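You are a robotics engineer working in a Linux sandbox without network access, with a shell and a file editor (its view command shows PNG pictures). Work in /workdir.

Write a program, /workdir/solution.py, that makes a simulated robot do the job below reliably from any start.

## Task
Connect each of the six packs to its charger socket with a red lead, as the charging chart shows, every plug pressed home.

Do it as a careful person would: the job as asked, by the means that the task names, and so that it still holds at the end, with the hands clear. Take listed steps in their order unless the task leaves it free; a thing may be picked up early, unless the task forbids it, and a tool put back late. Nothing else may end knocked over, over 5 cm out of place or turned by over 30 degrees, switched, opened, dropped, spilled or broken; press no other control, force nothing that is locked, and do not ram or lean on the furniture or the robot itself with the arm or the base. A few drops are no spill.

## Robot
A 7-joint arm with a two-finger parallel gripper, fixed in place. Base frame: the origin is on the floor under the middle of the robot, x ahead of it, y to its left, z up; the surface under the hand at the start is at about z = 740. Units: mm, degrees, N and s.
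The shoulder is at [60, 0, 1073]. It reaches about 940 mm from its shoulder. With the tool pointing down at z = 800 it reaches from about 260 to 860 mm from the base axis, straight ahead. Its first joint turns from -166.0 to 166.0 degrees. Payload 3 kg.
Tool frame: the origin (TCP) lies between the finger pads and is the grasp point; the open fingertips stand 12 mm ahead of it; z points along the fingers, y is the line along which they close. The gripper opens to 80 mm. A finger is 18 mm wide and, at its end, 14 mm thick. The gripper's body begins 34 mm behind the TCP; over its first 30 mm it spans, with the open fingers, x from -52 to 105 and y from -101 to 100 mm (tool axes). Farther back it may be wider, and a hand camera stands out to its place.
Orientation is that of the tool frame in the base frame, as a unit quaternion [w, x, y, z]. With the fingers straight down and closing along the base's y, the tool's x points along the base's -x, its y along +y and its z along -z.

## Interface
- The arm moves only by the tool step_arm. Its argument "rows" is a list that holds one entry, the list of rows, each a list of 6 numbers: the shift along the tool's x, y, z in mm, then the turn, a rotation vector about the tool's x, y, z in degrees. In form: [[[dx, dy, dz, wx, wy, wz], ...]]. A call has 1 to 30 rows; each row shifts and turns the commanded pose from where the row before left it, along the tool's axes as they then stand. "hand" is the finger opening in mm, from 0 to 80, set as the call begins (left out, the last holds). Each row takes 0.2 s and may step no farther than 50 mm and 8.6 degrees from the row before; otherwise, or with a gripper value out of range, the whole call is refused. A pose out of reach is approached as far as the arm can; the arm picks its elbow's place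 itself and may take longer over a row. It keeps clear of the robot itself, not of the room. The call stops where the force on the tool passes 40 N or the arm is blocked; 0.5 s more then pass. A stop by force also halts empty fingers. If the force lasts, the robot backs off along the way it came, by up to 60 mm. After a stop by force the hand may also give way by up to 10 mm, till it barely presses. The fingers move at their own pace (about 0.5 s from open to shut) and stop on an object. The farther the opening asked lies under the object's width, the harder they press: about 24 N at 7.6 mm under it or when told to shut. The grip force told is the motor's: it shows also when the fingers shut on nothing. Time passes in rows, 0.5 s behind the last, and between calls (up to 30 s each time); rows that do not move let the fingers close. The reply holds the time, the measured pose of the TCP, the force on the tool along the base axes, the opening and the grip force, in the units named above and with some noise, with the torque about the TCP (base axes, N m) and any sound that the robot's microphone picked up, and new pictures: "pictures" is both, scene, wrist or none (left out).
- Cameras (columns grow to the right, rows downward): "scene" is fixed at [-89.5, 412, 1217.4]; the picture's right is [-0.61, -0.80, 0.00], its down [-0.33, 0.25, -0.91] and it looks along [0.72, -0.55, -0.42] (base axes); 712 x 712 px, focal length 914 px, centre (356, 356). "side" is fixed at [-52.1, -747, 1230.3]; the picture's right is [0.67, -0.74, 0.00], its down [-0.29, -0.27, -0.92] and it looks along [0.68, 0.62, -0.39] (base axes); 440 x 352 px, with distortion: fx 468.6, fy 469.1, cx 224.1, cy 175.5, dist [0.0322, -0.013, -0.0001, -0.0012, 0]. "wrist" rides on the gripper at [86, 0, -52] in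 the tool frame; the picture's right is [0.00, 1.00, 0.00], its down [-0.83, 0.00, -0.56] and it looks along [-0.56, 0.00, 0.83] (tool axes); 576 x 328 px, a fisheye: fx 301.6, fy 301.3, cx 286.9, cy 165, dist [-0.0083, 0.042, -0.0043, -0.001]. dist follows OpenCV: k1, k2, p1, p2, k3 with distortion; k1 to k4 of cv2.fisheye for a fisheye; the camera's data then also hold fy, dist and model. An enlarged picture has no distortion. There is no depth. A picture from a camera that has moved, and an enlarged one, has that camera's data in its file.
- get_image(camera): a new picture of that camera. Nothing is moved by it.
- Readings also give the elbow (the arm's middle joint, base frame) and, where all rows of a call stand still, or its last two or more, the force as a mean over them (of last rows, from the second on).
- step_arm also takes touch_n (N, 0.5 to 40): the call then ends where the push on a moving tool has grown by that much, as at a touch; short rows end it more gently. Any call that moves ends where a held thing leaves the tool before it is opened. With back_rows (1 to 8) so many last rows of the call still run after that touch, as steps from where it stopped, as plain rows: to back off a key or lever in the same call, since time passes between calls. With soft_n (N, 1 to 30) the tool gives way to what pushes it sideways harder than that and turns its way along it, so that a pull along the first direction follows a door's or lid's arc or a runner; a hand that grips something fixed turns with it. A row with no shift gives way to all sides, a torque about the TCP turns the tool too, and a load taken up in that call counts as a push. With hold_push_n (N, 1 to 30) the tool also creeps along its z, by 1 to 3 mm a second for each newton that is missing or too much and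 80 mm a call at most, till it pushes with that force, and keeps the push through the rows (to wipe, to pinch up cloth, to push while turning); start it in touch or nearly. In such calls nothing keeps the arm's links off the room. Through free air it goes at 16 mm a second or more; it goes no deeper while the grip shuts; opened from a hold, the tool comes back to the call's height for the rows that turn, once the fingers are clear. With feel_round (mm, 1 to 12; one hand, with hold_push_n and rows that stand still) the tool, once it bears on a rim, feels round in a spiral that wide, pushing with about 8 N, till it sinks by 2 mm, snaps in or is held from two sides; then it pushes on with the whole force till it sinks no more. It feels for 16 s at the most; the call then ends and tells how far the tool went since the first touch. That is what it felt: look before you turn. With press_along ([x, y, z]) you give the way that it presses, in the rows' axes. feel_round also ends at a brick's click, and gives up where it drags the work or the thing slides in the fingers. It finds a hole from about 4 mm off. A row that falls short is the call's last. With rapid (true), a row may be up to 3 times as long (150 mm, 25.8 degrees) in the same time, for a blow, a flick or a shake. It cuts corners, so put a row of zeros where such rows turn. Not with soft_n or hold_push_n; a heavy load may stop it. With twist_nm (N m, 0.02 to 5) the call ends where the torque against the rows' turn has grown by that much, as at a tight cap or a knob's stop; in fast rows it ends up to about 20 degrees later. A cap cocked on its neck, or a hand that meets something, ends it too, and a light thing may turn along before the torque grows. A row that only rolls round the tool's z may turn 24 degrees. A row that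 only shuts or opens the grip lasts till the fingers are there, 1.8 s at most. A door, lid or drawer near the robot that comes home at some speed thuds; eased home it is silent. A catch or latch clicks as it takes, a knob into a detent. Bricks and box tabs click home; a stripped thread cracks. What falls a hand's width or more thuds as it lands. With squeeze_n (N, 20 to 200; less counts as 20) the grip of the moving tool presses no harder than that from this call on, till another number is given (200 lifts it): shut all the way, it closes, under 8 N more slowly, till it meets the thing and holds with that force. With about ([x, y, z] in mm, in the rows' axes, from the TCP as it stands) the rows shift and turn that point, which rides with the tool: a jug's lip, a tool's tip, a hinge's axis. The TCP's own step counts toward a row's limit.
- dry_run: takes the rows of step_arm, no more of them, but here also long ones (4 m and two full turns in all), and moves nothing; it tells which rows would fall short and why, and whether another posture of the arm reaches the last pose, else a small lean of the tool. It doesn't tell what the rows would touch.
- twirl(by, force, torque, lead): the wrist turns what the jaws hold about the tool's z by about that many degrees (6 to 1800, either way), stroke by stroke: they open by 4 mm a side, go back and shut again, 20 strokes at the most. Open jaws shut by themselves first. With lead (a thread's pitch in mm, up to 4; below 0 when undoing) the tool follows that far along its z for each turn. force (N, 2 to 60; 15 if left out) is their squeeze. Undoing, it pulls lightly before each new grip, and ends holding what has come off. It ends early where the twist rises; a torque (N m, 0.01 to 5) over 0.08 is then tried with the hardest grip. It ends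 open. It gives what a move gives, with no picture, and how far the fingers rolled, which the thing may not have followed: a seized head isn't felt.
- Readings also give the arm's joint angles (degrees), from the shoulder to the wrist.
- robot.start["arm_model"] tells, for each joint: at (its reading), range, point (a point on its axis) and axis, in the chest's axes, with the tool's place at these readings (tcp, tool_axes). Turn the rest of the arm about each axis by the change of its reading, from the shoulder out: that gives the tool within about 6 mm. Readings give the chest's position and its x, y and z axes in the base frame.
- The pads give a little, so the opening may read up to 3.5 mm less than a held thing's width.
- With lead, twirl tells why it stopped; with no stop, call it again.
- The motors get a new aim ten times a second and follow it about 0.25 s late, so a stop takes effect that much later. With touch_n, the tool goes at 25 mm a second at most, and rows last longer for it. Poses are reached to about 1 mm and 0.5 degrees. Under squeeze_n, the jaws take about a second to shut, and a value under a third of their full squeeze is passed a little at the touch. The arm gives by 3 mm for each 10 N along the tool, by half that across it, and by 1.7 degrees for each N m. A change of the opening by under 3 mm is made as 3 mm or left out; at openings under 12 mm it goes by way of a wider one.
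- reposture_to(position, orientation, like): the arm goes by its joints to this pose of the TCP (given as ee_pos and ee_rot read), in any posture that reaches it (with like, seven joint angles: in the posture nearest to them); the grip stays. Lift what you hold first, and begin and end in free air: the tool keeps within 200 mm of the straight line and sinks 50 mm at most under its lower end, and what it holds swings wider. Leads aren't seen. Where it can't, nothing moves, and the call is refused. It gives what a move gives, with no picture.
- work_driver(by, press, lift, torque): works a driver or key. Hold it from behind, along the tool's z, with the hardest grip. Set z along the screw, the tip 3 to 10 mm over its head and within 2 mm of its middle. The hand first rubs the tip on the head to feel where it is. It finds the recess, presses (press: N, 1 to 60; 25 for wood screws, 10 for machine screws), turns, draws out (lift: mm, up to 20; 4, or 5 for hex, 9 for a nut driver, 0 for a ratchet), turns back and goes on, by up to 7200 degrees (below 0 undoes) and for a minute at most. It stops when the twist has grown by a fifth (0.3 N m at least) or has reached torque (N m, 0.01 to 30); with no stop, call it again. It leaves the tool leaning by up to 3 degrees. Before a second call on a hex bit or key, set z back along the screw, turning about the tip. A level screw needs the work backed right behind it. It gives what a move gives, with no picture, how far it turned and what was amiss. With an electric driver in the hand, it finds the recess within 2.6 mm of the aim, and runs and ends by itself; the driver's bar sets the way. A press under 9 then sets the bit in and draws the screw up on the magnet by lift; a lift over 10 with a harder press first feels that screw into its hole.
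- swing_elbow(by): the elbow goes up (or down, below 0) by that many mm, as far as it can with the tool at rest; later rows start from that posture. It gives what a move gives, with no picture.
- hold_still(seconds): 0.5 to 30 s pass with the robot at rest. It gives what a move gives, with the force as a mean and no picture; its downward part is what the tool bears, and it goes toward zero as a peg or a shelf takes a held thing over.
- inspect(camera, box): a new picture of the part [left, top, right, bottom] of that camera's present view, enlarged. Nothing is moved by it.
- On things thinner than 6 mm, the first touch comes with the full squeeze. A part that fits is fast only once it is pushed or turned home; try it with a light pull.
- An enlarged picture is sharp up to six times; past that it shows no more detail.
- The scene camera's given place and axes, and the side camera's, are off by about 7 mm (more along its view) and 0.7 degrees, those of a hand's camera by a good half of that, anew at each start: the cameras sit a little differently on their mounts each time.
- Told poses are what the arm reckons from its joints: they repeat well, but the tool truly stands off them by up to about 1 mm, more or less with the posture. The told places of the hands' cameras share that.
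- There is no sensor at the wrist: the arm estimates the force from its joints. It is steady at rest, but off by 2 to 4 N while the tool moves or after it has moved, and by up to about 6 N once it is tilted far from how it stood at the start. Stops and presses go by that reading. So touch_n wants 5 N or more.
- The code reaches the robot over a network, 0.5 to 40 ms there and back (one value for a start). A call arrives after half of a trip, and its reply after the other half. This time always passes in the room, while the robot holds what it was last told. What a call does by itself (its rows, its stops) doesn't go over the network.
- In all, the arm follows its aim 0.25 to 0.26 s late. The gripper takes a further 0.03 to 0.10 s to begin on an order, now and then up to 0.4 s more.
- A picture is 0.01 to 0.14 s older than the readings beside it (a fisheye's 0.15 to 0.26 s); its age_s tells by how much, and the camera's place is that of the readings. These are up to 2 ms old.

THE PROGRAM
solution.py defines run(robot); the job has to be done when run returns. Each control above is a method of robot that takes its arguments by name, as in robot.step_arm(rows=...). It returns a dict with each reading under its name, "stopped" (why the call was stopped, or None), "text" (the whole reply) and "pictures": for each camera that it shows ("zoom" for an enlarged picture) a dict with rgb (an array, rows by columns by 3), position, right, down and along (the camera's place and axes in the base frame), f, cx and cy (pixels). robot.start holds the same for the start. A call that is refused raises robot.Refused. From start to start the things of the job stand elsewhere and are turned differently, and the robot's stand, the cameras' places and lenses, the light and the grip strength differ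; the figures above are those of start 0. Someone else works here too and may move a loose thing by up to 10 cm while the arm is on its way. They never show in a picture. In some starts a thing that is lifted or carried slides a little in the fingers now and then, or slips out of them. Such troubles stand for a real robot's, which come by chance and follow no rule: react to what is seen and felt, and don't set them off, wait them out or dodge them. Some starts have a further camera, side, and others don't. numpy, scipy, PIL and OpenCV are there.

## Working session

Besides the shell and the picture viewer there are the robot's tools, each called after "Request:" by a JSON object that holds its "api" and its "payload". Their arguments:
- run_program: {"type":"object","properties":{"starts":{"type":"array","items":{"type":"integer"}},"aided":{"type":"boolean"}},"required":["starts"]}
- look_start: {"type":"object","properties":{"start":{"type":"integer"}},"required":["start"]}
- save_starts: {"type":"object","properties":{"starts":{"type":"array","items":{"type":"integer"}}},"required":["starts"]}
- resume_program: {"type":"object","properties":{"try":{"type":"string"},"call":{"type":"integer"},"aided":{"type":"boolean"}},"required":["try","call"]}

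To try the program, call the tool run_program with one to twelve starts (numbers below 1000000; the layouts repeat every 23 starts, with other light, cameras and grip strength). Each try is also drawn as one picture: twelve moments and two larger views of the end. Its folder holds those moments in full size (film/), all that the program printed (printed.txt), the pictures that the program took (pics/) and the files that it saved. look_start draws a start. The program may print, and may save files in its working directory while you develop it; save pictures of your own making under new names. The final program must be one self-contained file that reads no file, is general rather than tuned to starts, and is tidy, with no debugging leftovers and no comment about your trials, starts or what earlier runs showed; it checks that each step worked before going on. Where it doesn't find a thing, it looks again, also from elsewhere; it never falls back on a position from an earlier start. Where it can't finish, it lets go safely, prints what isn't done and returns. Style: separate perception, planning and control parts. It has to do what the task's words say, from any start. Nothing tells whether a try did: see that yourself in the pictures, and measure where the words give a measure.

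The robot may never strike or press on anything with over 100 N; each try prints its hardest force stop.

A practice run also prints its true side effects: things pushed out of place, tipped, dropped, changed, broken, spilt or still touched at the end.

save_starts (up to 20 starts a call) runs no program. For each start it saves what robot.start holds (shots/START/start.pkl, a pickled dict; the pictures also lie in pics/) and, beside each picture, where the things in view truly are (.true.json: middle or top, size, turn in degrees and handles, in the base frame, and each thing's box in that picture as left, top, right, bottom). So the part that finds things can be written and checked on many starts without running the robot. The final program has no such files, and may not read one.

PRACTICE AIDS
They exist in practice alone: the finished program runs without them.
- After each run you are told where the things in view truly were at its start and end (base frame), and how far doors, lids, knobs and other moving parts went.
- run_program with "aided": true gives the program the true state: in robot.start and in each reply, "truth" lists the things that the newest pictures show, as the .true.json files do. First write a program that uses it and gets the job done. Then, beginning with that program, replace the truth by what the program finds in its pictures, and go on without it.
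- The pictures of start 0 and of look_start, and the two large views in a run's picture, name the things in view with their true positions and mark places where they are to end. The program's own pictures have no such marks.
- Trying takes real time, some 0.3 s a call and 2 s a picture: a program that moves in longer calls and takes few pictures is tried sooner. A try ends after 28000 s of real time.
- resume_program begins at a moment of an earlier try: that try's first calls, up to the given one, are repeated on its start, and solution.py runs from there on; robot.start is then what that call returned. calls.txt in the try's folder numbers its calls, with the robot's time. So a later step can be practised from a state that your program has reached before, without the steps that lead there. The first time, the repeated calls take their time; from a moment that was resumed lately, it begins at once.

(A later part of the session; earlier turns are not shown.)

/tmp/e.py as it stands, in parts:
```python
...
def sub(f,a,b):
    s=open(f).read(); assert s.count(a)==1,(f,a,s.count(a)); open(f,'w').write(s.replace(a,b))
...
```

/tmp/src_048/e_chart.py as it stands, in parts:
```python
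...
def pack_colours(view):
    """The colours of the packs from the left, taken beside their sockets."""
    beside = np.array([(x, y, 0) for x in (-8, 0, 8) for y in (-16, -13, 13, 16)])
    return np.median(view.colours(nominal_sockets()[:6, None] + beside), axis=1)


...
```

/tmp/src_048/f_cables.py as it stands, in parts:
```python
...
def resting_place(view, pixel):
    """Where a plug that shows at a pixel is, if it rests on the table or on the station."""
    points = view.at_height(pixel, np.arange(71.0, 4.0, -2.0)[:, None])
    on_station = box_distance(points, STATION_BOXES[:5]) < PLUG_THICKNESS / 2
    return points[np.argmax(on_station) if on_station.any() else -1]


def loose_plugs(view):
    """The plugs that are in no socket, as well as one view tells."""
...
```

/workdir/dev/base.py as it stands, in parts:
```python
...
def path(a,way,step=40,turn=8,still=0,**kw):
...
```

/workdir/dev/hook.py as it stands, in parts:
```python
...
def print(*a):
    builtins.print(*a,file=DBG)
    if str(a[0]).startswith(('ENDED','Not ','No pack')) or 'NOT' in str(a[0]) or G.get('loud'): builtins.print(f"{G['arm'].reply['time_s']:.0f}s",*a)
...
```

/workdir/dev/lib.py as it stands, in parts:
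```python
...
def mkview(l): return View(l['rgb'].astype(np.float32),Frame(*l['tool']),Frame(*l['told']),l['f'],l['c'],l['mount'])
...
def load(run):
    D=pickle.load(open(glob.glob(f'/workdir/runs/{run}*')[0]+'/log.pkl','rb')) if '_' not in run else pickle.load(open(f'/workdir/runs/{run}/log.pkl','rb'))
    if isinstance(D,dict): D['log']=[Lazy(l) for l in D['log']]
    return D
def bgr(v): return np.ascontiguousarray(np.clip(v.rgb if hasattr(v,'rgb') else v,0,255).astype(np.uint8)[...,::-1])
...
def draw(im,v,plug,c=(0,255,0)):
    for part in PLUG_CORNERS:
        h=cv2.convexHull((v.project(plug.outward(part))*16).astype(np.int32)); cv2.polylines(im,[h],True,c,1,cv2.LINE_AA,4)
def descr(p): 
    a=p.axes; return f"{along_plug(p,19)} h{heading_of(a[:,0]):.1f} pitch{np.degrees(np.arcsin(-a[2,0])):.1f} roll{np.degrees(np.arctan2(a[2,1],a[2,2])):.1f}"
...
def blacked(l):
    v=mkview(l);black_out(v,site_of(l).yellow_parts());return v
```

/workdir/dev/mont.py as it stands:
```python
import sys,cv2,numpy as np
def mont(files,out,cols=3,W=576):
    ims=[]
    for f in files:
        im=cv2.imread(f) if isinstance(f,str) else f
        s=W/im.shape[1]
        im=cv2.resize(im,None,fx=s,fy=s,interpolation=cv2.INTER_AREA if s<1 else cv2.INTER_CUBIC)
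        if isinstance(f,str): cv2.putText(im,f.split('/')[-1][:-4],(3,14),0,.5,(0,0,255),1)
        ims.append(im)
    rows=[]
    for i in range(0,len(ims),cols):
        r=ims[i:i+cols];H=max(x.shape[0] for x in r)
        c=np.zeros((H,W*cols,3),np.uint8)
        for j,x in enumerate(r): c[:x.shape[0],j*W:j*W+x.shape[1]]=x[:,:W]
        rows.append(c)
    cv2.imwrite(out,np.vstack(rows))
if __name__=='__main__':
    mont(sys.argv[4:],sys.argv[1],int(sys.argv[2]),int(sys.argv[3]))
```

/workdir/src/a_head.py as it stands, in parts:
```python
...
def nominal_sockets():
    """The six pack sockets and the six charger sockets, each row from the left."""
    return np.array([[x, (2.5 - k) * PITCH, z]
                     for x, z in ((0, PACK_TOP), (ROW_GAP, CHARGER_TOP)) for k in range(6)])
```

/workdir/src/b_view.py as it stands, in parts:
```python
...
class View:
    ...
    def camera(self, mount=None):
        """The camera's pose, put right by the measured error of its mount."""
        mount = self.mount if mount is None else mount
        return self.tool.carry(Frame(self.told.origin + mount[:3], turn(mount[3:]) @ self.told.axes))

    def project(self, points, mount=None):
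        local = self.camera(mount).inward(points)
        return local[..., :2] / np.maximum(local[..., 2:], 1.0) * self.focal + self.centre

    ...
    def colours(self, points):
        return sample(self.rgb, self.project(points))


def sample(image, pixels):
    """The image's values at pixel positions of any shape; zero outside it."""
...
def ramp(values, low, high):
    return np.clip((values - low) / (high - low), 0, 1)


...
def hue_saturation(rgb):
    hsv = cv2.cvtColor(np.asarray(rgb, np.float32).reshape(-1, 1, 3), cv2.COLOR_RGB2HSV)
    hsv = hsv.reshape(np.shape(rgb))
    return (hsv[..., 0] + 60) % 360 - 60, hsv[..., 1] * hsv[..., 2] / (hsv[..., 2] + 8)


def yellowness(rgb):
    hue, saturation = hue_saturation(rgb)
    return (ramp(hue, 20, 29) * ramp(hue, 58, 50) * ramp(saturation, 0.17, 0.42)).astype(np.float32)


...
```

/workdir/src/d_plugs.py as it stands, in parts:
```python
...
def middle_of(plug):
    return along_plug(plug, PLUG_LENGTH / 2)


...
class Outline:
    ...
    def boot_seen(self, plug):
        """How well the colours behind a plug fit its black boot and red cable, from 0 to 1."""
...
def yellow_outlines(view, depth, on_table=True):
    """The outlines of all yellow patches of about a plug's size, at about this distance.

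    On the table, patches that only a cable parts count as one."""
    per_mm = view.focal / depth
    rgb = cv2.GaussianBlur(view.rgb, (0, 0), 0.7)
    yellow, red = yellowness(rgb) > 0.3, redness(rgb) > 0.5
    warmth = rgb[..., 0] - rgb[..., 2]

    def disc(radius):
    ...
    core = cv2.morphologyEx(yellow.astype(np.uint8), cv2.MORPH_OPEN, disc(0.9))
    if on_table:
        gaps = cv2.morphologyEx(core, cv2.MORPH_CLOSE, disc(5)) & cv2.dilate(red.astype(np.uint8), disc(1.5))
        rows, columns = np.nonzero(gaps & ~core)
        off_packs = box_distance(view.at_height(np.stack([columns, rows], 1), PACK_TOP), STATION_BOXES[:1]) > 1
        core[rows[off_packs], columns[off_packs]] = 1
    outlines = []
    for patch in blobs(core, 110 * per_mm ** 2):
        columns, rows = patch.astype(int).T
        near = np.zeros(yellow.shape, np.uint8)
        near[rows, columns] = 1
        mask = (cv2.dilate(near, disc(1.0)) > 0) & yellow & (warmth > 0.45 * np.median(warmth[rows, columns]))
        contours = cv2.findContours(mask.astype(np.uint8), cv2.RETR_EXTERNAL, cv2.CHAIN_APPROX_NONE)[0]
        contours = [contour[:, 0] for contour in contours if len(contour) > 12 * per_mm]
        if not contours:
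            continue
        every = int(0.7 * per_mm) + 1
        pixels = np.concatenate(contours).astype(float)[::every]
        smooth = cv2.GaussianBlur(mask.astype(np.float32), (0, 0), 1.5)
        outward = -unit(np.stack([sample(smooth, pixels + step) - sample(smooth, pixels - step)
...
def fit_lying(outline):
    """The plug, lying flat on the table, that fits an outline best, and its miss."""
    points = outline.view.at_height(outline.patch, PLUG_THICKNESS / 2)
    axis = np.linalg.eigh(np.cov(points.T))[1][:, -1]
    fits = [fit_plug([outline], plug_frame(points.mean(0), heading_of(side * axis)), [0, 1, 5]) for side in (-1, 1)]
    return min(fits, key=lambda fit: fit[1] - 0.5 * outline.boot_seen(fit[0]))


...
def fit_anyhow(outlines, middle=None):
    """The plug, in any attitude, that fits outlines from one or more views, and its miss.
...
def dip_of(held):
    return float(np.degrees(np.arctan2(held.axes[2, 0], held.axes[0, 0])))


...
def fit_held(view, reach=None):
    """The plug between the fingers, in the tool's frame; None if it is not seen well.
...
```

View /workdir/v/a.png

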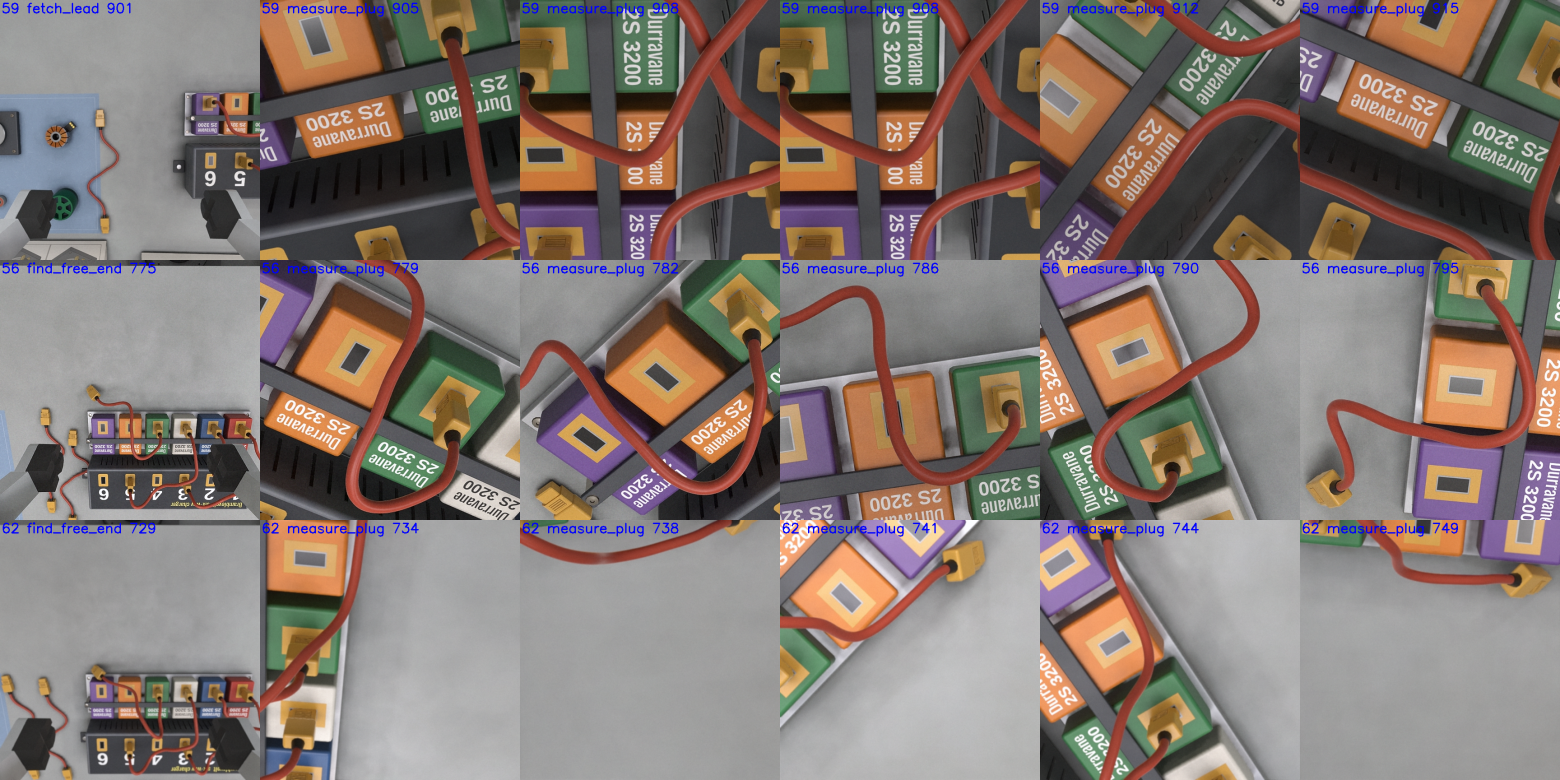

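```bash
cd /workdir; python3 - <<'E'
exec(open('dev/lib.py').read())
ims=[]
for run,t in (('051_start59',901),('051_start56',775),('051_start62',729)):
    l=min((l for l in load(run)['log'] if 'tool' in l),key=lambda l:abs(l['t']-t))
    v=blacked(l);print(run,l['tag'],l['gains'])
    im=bgr(v)
    for p in loose_plugs(v):
        print('  ',descr(p));draw(im,v,p)
    for o in yellow_outlines(v,v.camera().origin[2]):
        c=sample(v.rgb,o.patch);h,s=hue_saturation(c)
        print('   patch',resting_place(v,o.patch.mean(0)),len(o.patch),'hue',np.percentile(h,[10,50,90]),'sat',np.percentile(s,[10,50,90]))
    ims.append(im)
mont(ims,'v/a.png',3,520)
E
```

```text
051_start59 fetch_lead [1.02 0.99 0.99]
   [  28.25 -318.05    5.  ] h-177.5 pitch-0.0 roll0.0
   [ 39.27 -57.89  44.27] h134.0 pitch55.3 roll53.2
   [ 234.76 -312.18    5.  ] h2.1 pitch-0.0 roll0.0
   patch [  0.28 -76.28  37.  ] 1698 hue [22.82 24.   25.58] sat [0.56 0.6  0.65]
   patch [  26.22 -317.93    5.  ] 747 hue [32.53 33.82 35.  ] sat [0.35 0.38 0.46]
   patch [ 41.78 -57.86  37.  ] 162 hue [23.21 25.1  53.8 ] sat [0.45 0.6  0.78]
   patch [  60.62 -395.85    5.  ] 662 hue [22.98 25.29 28.03] sat [0.51 0.66 0.82]
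   patch [  55.38 -417.14    5.  ] 230 hue [23.86 25.93 28.27] sat [0.46 0.63 0.75]
   patch [ 237.34 -311.99    5.  ] 700 hue [34.99 36.77 37.74] sat [0.36 0.59 0.61]
051_start56 find_free_end [0.99 0.99 1.02]
   [ -60.18 -141.93   17.05] h-126.1 pitch49.3 roll14.6
   [  -6.44 -239.22    5.  ] h176.4 pitch-0.0 roll0.0
   [-14.02 -64.77  67.3 ] h172.0 pitch31.4 roll147.7
   [  38.32 -189.53    5.  ] h174.2 pitch-0.0 roll0.0
   [ 199.94 -247.6     5.  ] h-0.8 pitch-0.0 roll0.0
   patch [ -57.81 -144.53    5.  ] 681 hue [34.44 36.55 37.83] sat [0.33 0.6  0.64]
   patch [  -8.81 -238.72    5.  ] 815 hue [34.88 36.5  37.63] sat [0.39 0.56 0.61]
   patch [ -2.72 -87.53  37.  ] 803 hue [23.14 24.76 25.84] sat [0.54 0.6  0.67]
   patch [ -2.61 -60.2   37.  ] 755 hue [22.97 24.44 25.91] sat [0.54 0.6  0.64]
   patch [  35.88 -188.86    5.  ] 719 hue [34.44 36.32 37.67] sat [0.4  0.55 0.61]
   patch [ 43.2  -85.11  37.  ] 463 hue [23.36 25.2  26.58] sat [0.41 0.6  0.67]
   patch [ 41.17 -58.51  37.  ] 248 hue [23.11 24.94 26.61] sat [0.35 0.58 0.64]
   patch [ 201.25 -247.63    5.  ] 562 hue [34.74 37.08 38.23] sat [0.36 0.58 0.62]
   patch [ 234.07 -203.77    5.  ] 197 hue [30.   36.21 37.8 ] sat [0.3  0.52 0.62]
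051_start62 find_free_end [0.99 0.99 1.02]
   [   0.69 -308.73    5.  ] h-174.1 pitch-0.0 roll0.0
   [   6.48 -238.98    5.  ] h-173.1 pitch-0.0 roll0.0
   [-38.25 -79.41 119.12] h-46.7 pitch51.2 roll-132.8
   [ 213.89 -210.98    5.  ] h9.4 pitch-0.0 roll0.0
   patch [ -26.01 -133.68    7.  ] 722 hue [32.   36.   37.28] sat [0.37 0.57 0.61]
   patch [  -1.28 -308.35    5.  ] 903 hue [33.75 36.32 37.27] sat [0.38 0.58 0.61]
   patch [-14.68 -68.61  37.  ] 980 hue [22.93 24.   24.92] sat [0.58 0.6  0.67]
   patch [   4.47 -238.83    5.  ] 864 hue [33.71 36.14 36.96] sat [0.37 0.57 0.59]
   patch [  7.42 -85.33  37.  ] 549 hue [22.81 24.27 25.  ] sat [0.56 0.61 0.62]
   patch [ 48.14 -80.75  37.  ] 306 hue [23.   24.57 25.44] sat [0.56 0.63 0.65]
   patch [147.08  29.94  55.  ] 523 hue [35.14 49.76 53.33] sat [0.29 0.38 0.47]
   patch [ 211.77 -210.73    5.  ] 542 hue [33.46 36.57 37.55] sat [0.35 0.58 0.62]
   patch [ 212.6  -283.39    5.  ] 474 hue [33.5 36.5 37.5] sat [0.31 0.56 0.61]
```

View /workdir/v/a.png

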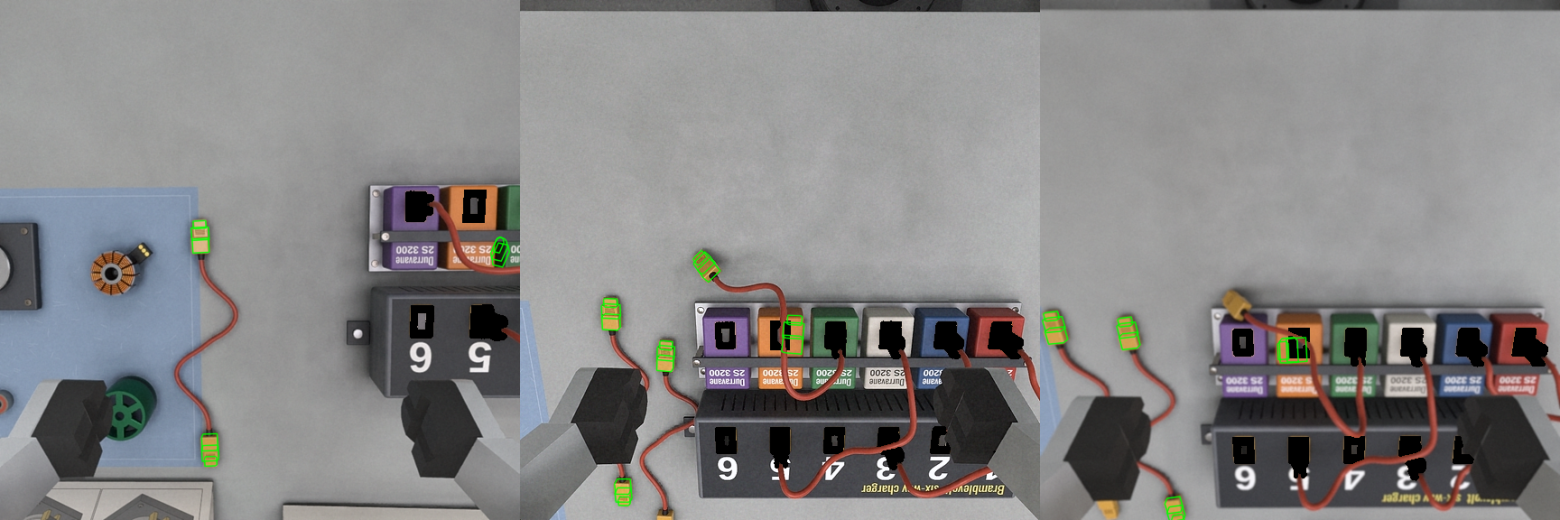

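```bash
cd /workdir; ls runs | tr '\n' ' ' | cut -c1-3000; python3 - <<'E'
exec(open('dev/lib.py').read())
import os
seen=set()
for d in sorted(glob.glob('runs/0[3-5]*_start*'),reverse=True):
    run=os.path.basename(d);st=run.split('start')[1]
    if st in seen or not os.path.exists(d+'/log.pkl'): continue
    try: D=load(run)
    except Exception as e: continue
    if not isinstance(D,dict): continue
    L=[l for l in D['log'] if l['tag']=='read_chart' and 'tool' in l]
    if not L: continue
    seen.add(st)
    v=mkview(L[0])
    pk=pack_colours(v);h,s=hue_saturation(pk)
    ring=np.array([(x,y,0) for x in (-10.5,10.5) for y in (-4,0,4)])
    fr=np.median(v.colours(nominal_sockets()[:,None]+ring),axis=1);fh,fs=hue_saturation(fr)
    hs=[]
    for l in D['log']:
        if l['tag']=='take_loose_lead':
            w=blacked(l)
            for o in yellow_outlines(w,w.camera().origin[2]):
                if resting_place(w,o.patch.mean(0))[0]<-50: hs.append(np.median(hue_saturation(sample(w.rgb,o.patch))[0]))
            if len(hs)>5: break
    print(run,'red',h[0].round(0),'orange',h[4].round(1),'frames',np.median(fh[:6]).round(1),np.median(fh[6:]).round(1),'plugs',np.round([min(hs),max(hs)],1) if hs else None,L[0]['gains'])
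E
```

```text
003_start9 004_start0 005_start0 006_start0 007_start0 008_start0 009_start0 009_start23 010_start0 011_start0 012_start0 012_start1 012_start10 012_start3 013_start1 014_start0 014_start10 014_start11 014_start2 014_start3 014_start4 014_start5 014_start6 014_start7 014_start8 014_start9 015_start12 015_start13 015_start14 015_start15 015_start16 015_start17 015_start18 015_start19 015_start20 015_start21 015_start22 016_start0 017_start0 018_start0 019_start0 020_start0 021_start0 022_start0 023_start0 024_start0 025_start0 025_start13 025_start20 025_start4 026_start20 027_start0 028_start0 029_start0 030_start0 031_start0 032_start0 033_start0 033_start13 033_start20 033_start4 034_start0 035_start0 036_start0 037_start0 037_start13 037_start20 037_start4 038_start4 039_start0 039_start13 039_start20 039_start4 040_start0 041_start14 041_start16 041_start3 041_start9 042_start3 043_start3 044_start3 045_start14 045_start16 045_start3 045_start9 046_start16 047_start14 048_start16 049_start24 049_start33 049_start36 049_start39 050_start39 051_start47 051_start56 051_start59 051_start62 
051_start62 red 2.0 orange 23.1 frames 34.6 37.0 plugs [33.4 36. ] [0.99 0.99 1.02]
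051_start59 red 3.0 orange 22.7 frames 34.8 37.3 plugs [33.9 36.5] [1.02 0.99 0.99]
051_start56 red 2.0 orange 23.6 frames 34.3 37.5 plugs [34.5 37.1] [0.99 0.99 1.02]
051_start47 red 2.0 orange 22.3 frames 35.3 37.2 plugs [34.4 36.8] [0.98 1.01 1.01]
049_start39 red 2.0 orange 22.9 frames 35.6 37.4 plugs [34.5 37. ] [0.95 1.   1.06]
049_start36 red 3.0 orange 22.7 frames 35.1 36.9 plugs [34.1 36.4] [0.99 1.   1.02]
049_start33 red 2.0 orange 28.2 frames 36.3 37.9 plugs [34.9 38.3] [0.94 1.   1.07]
049_start24 red 3.0 orange 23.1 frames 34.7 37.2 plugs [34.2 36.5] [0.99 0.99 1.02]
045_start9 red 2.0 orange 23.5 frames 35.0 37.1 plugs [34.1 36.1] [0.97 0.99 1.04]
045_start3 red 2.0 orange 22.6 frames 34.9 37.4 plugs [33.7 35.8] [1.   0.99 1.01]
045_start16 red 3.0 orange 23.0 frames 34.7 37.6 plugs [34.3 36.2] [0.99 0.99 1.02]
045_start14 red 3.0 orange 22.9 frames 34.3 37.1 plugs [34.  36.4] [1.   0.99 1.02]
039_start4 red 3.0 orange 23.4 frames 34.8 37.1 plugs [34.1 34.7] [1.   0.99 1.01]
039_start20 red 1.0 orange 22.5 frames 35.2 37.4 plugs [34.3 35.7] [1.   1.   1.01]
039_start13 red 3.0 orange 22.4 frames 35.0 37.4 plugs [34.4 36.6] [1.01 1.01 0.98]
039_start0 red 1.0 orange 23.0 frames 34.1 37.0 plugs [33.6 36.4] [0.98 1.   1.02]
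```

```bash
cd /workdir; cat dev/e.py; nproc; cat > /tmp/cmp1.py <<'E'
exec(open('/workdir/dev/lib.py').read())
import multiprocessing as mp
def mk(lo,hi):
    def y(rgb):
        hue, saturation = hue_saturation(rgb)
        return (ramp(hue, lo, hi) * ramp(hue, 58, 50) * ramp(saturation, 0.17, 0.42)).astype(np.float32)
    return y
def job(a):
    global yellowness
    run,k=a;l=DATA[run][k];out=[]
    for lo,hi in ((20,29),(25,31)):
        yellowness=mk(lo,hi)
        h=fit_held(mkview(l),None)
        out.append(None if h is None else np.r_[h.origin,dip_of(h)])
    return run,l['t'],out
DATA={r:load(r)['log'] for r in ('051_start62','051_start59','051_start56','051_start47','049_start33')}
jobs=[(r,k) for r in DATA for k,l in enumerate(DATA[r]) if l['tag']=='measure_held' and l['opening']>13]
with mp.Pool(4) as p: R=p.map(job,jobs)
d=[]
for run,t,(a,b) in R:
    if a is None or b is None or abs(a-b)[:3].max()>0.6 or abs(a-b)[3]>2: print(run,round(t),a,b)
    else: d.append(b-a)
print(len(R),np.mean(d,0),np.std(d,0))
E
time python3 /tmp/cmp1.py
```

```text
import re
def sub(f,a,b):
    s=open(f).read(); assert s.count(a)==1,(f,a,s.count(a)); open(f,'w').write(s.replace(a,b))
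def cut(f,name):
    s=open(f).read(); m=re.search(r'^def '+name+r'\(.*?(?=^def |^class |^@|^# ---|\Z)',s,re.S|re.M); assert m,name
    open(f,'w').write(s[:m.start()]+s[m.end():])
def put(f,name,text):
    s=open(f).read(); m=re.search(r'^def '+name+r'\(.*?(?=^def |^class |^@|^# ---|\Z)',s,re.S|re.M); assert m,name
    open(f,'w').write(s[:m.start()]+text.strip('\n')+('\n\n\n' if m.end()<len(s) else '\n')+s[m.end():])
2
051_start62 153 [ 9.39 -0.06 29.82 53.67] [11.35 -0.13 28.19 44.73]
051_start62 178 [-6.84  0.25 32.15 89.19] [-8.06  0.23 32.61 89.44]
051_start59 695 [ 0.15 -0.03 32.36 70.41] [-2.85 -0.17 33.09 80.85]
051_start59 697 [-1.1  -0.03 32.61 80.95] [-2.59 -0.14 33.32 81.05]
051_start56 178 [-4.26 -0.95 32.46 86.09] [-5.84 -0.89 33.35 85.73]
051_start56 373 [12.34  0.11 26.31 32.18] [11.03  0.1  28.16 38.25]
051_start56 383 [ 0.12 -0.73 31.13 60.92] [ 0.65 -0.73 30.8  58.03]
051_start56 605 [11.91 -0.05 29.28 42.51] [12.78  0.   27.42 26.34]
051_start56 911 [12.33 -0.48 28.52 42.62] [10.34 -0.44 30.13 53.17]
051_start56 1271 [-10.15  -0.39  31.16  89.04] [-9.06 -0.35 30.75 89.53]
051_start56 1324 [11.95 -0.27 27.83 44.74] [10.76 -0.29 28.83 49.9 ]
051_start56 1346 [ 6.02 -1.4  20.37  5.61] [-3.8  -0.8  30.65 88.79]
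051_start47 374 [-4.14  0.28 32.55 86.67] [-5.2   0.17 33.55 85.53]
051_start47 942 [13.64 -0.29 27.37 42.23] [11.65 -0.32 29.14 51.91]
051_start47 1156 [-4.7   0.5  32.59 84.91] [-5.77  0.53 32.61 86.09]
049_start33 612 [-9.36  0.14 33.66 92.02] [-8.11  0.14 33.12 92.08]
049_start33 663 [-16.61   0.31  28.92 106.4 ] [-14.51   0.34  27.72 106.93]
049_start33 669 [-14.88   0.07  28.   106.83] [-13.93  -0.12  27.19 107.33]
049_start33 969 [ 9.29  0.39 30.6  52.57] [10.81  0.42 29.43 45.52]
210 [-0.01 -0.    0.01 -0.04] [0.08 0.03 0.09 0.3 ]
real	1m14.673s
user	2m21.822s
sys	0m2.881s
```

```bash
cd /workdir; cp -r src /tmp/src_051; python3 - <<'E'
exec(open('dev/e.py').read())
sub('src/b_view.py','ramp(hue, 20, 29)','ramp(hue, 25, 31)')
sub('src/d_plugs.py','''        columns, rows = patch.astype(int).T
        near = np.zeros''','''        columns, rows = patch.astype(int).T
        if np.median(hue_saturation(rgb[rows, columns])[0]) < 31:
            continue
        near = np.zeros''')
sub('src/d_plugs.py','''    """The outlines of all yellow patches of about a plug's size, at about this distance.''','''    """The outlines of all yellow (not orange) patches of about a plug's size, at about this distance.''')
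E
cat > /tmp/cmp2.py <<'E'
exec(open('/workdir/dev/lib.py').read())
import multiprocessing as mp
def job(a):
    run,k=a;l=DATA[run][k];v=blacked(l);out=[]
    P=loose_plugs(v)
    for o in yellow_outlines(v,v.camera().origin[2]):
        pl=resting_place(v,o.patch.mean(0))
        got=[p for p in P if np.linalg.norm(v.project(middle_of(p))-o.patch.mean(0))<15]
        if abs(pl[1])<200 and pl[0]<200: out.append((pl,len(o.patch),descr(got[0]) if got else None))
    return run,l['t'],out
DATA={r:load(r)['log'] for r in ('051_start62','051_start59','051_start56','051_start47','049_start33')}
jobs=[(r,k) for r in DATA for k,l in enumerate(DATA[r]) if l['tag']=='find_free_end']
with mp.Pool(2) as p: R=p.map(job,jobs)
np.set_printoptions(precision=0)
for run,t,out in R:
    print(run[-2:],round(t),' | '.join(f"{pl}{n} {d}" for pl,n,d in out if d is None or pl[0]>-20 or pl[2]>5))
E
time python3 /tmp/cmp2.py
```

```text
62 136 [ -4. 176.   5.]811 [ -1.54 176.36   5.  ] h167.0 pitch-0.0 roll0.0 | [148.  20.  55.]323 None | [148.  49.  55.]230 None | [149. 111.  55.]607 None
62 310 [ -4. 176.   5.]693 [ -1.48 175.59   5.  ] h164.5 pitch-0.0 roll0.0 | [148.  34.  55.]580 None | [148. 113.  55.]586 None
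62 514 [148.  34.  55.]537 None | [149. 114.  55.]614 None
62 729 [ -26. -134.    7.]705 None | [147.  30.  55.]516 None
62 758 [ -26. -134.    7.]711 None | [147.  37.  55.]620 None | [148. 101.  55.]384 None
62 789 [ -26. -134.    7.]703 [ -29.66 -131.39   17.36] h-111.1 pitch52.7 roll-165.0 | [147.  29.  55.]557 None
62 817 [147.  29.  55.]538 None
62 1003 [147.  12.  55.]168 None
62 1200 [147.  28.  55.]525 None
62 1203 
59 133 [147.  23.  55.]339 None | [147.  52.  55.]165 None | [148. 112.  55.]573 None
59 312 [147.  24.  55.]338 None | [147.  53.  55.]166 None | [148. 113.  55.]561 None
59 484 [147.  26.  55.]298 None | [147.  52.  55.]165 None | [148. 113.  55.]572 None
59 650 [147.  20.  55.]330 None | [148.  89.  55.]163 None
59 830 [148.  20.  55.]333 None | [148.  98.  55.]243 None
59 1223 [147.  19.  55.]332 None | [147.  53.  55.]224 None
56 134 [  3. 169.   5.]750 [  4.98 168.93   5.  ] h180.0 pitch-0.0 roll0.0 | [  17. -156.   41.]255 [  15.73 -157.63   49.02] h167.3 pitch-9.8 roll67.1 | [149.  22.  55.]222 None | [149. 101.  55.]260 None | [166. 152.  55.]381 None
56 317 [148.  24.  55.]251 None | [149. 113.  55.]467 None
56 356 
56 402 
56 588 [147.  23.  55.]172 None | [149. 127.  55.]206 None | [149.  98.  55.]210 None
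56 775 [  36. -189.    5.]718 [  38.32 -189.53    5.  ] h174.2 pitch-0.0 roll0.0
56 805 [  36. -189.    5.]718 [  37.84 -189.33    5.  ] h175.2 pitch-0.0 roll0.0 | [149. 117.  55.]294 None
56 834 [  36. -189.    5.]730 [  37.92 -189.61    5.  ] h175.5 pitch-0.0 roll0.0
56 863 [  36. -189.    5.]723 [  38.14 -189.7     5.  ] h173.9 pitch-0.0 roll0.0 | [149.  19.  55.]194 None
56 893 [  36. -189.    5.]736 [  37.8  -189.65    5.  ] h175.3 pitch-0.0 roll0.0 | [149.  20.  55.]240 None | [150. 125.  55.]193 None
56 1080 [  35. -189.    5.]692 [  37.59 -188.73    5.  ] h175.8 pitch-0.0 roll0.0
56 1305 [148.  21.  55.]194 None
47 142 [ 10. 182.   5.]744 [ 12.6 182.8   5. ] h-172.0 pitch-0.0 roll0.0 | [147. 106.  55.]163 None
47 332 [ 11. 184.   5.]550 [ 13.01 182.09   5.  ] h-172.8 pitch-0.0 roll0.0
47 554 [147.  20.  55.]185 None
47 727 [  20. -174.    5.]464 [  15.9  -169.96   17.3 ] h-100.2 pitch51.2 roll-19.4
47 925 
47 1115 
33 575 [-28. 151.   7.]634 [-31.06 148.45  17.56] h111.1 pitch52.9 roll165.7 | [  3. 168.   5.]750 [  5.01 167.98   5.  ] h179.5 pitch-0.0 roll0.0 | [163. 152.  55.]374 None
33 693 [  2. 167.   7.]759 [  4.76 167.66   5.  ] h179.8 pitch-0.0 roll0.0 | [163. 152.  55.]380 None
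33 720 [  2. 167.   7.]766 [  4.75 167.59   5.  ] h-179.6 pitch-0.0 roll0.0 | [162. 152.  55.]373 None
33 752 [  1. 167.   7.]755 [  4.38 167.37   5.  ] h179.8 pitch-0.0 roll0.0 | [161. 151.  55.]374 None
33 952 [-61.   7.   5.]688 [-63.62  10.06  17.58] h-126.2 pitch51.2 roll19.3 | [  1. 167.   7.]759 [  4.29 167.5    5.  ] h-179.9 pitch-0.0 roll0.0 | [161. 151.  55.]357 None
33 1134 [  3. 168.   5.]772 [  4.96 168.57   5.  ] h-177.7 pitch-0.0 roll0.0 | [  35. -189.    5.]797 None | [166. 144.  55.]305 None
33 1305 [  35. -189.    5.]806 None | [17. 60. 41.]612 [12.83 59.74 48.74] h152.1 pitch76.8 roll104.9
33 1318 [ -2. -70.  37.]1617 None | [  35. -189.    5.]795 None | [17. 60. 41.]610 [15.9  60.21 43.73] h153.9 pitch75.2 roll106.2
33 1330 [  35. -190.    5.]803 None | [17. 60. 41.]609 [12.9  59.94 48.44] h152.0 pitch76.8 roll104.8
33 1343 [  35. -190.    5.]795 None | [17. 60. 41.]617 [12.73 59.62 49.04] h153.1 pitch76.7 roll104.7
33 1356 [  35. -190.    5.]806 None | [16. 60. 41.]613 [14.76 59.97 45.08] h152.5 pitch75.8 roll106.4
33 1368 [  35. -190.    5.]793 None | [17. 60. 41.]604 [12.18 59.84 49.44] h149.5 pitch76.4 roll103.1
real	0m20.236s
user	0m36.808s
sys	0m0.690s
```

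```bash
cd /workdir; python3 - <<'E'
exec(open('dev/lib.py').read())
ims=[]
for run,t,at in (('051_start62',729,(-26,-134)),('051_start62',758,(-26,-134)),('051_start62',789,(-26,-134)),('049_start33',1305,(35,-189))):
    l=min((l for l in load(run)['log'] if l['tag']=='find_free_end'),key=lambda l:abs(l['t']-t))
    v=blacked(l);im=bgr(v)
    for o in yellow_outlines(v,v.camera().origin[2]):
        pl=resting_place(v,o.patch.mean(0))
        if np.linalg.norm(pl[:2]-at)>10: continue
        p,m=fit_lying(o);print(t,'lying',descr(p),round(m,2),round(o.boot_seen(p),2))
        p,m=fit_anyhow([o]);print(t,'any',descr(p),round(m,2),round(o.boot_seen(p),2))
        c=o.patch.mean(0).astype(int);draw(im,v,p)
        ims.append(cv2.resize(im[c[1]-60:c[1]+60,c[0]-60:c[0]+60],None,fx=3,fy=3,interpolation=cv2.INTER_CUBIC))
mont(ims,'v/a.png',4,300)
E
```

```text
729 lying [ -21.54 -130.99    5.  ] h-138.6 pitch-0.0 roll0.0 0.95 0.48
729 any [ -29.35 -131.44   17.14] h-111.3 pitch51.7 roll-166.9 0.37 0.59
758 lying [ -21.59 -130.86    5.  ] h-137.0 pitch-0.0 roll0.0 0.9 0.5
758 any [ -29.22 -131.41   17.05] h-111.2 pitch51.2 roll-167.4 0.35 0.55
789 lying [ -22.04 -130.51    5.  ] h-137.8 pitch-0.0 roll0.0 0.94 0.5
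789 any [ -29.66 -131.39   17.36] h-111.1 pitch52.7 roll-165.0 0.38 0.63
1305 lying [  37.24 -190.88    5.  ] h173.4 pitch-0.0 roll0.0 0.41 0.33
1305 any [  36.6  -190.07    6.06] h174.9 pitch-0.8 roll-10.9 0.28 0.36Traceback (most recent call last):
  File "<stdin>", line 12, in <module>
cv2.error: OpenCV(4.12.0) /io/opencv/modules/imgproc/src/resize.cpp:4208: error: (-215:Assertion failed) !ssize.empty() in function 'resize'
```

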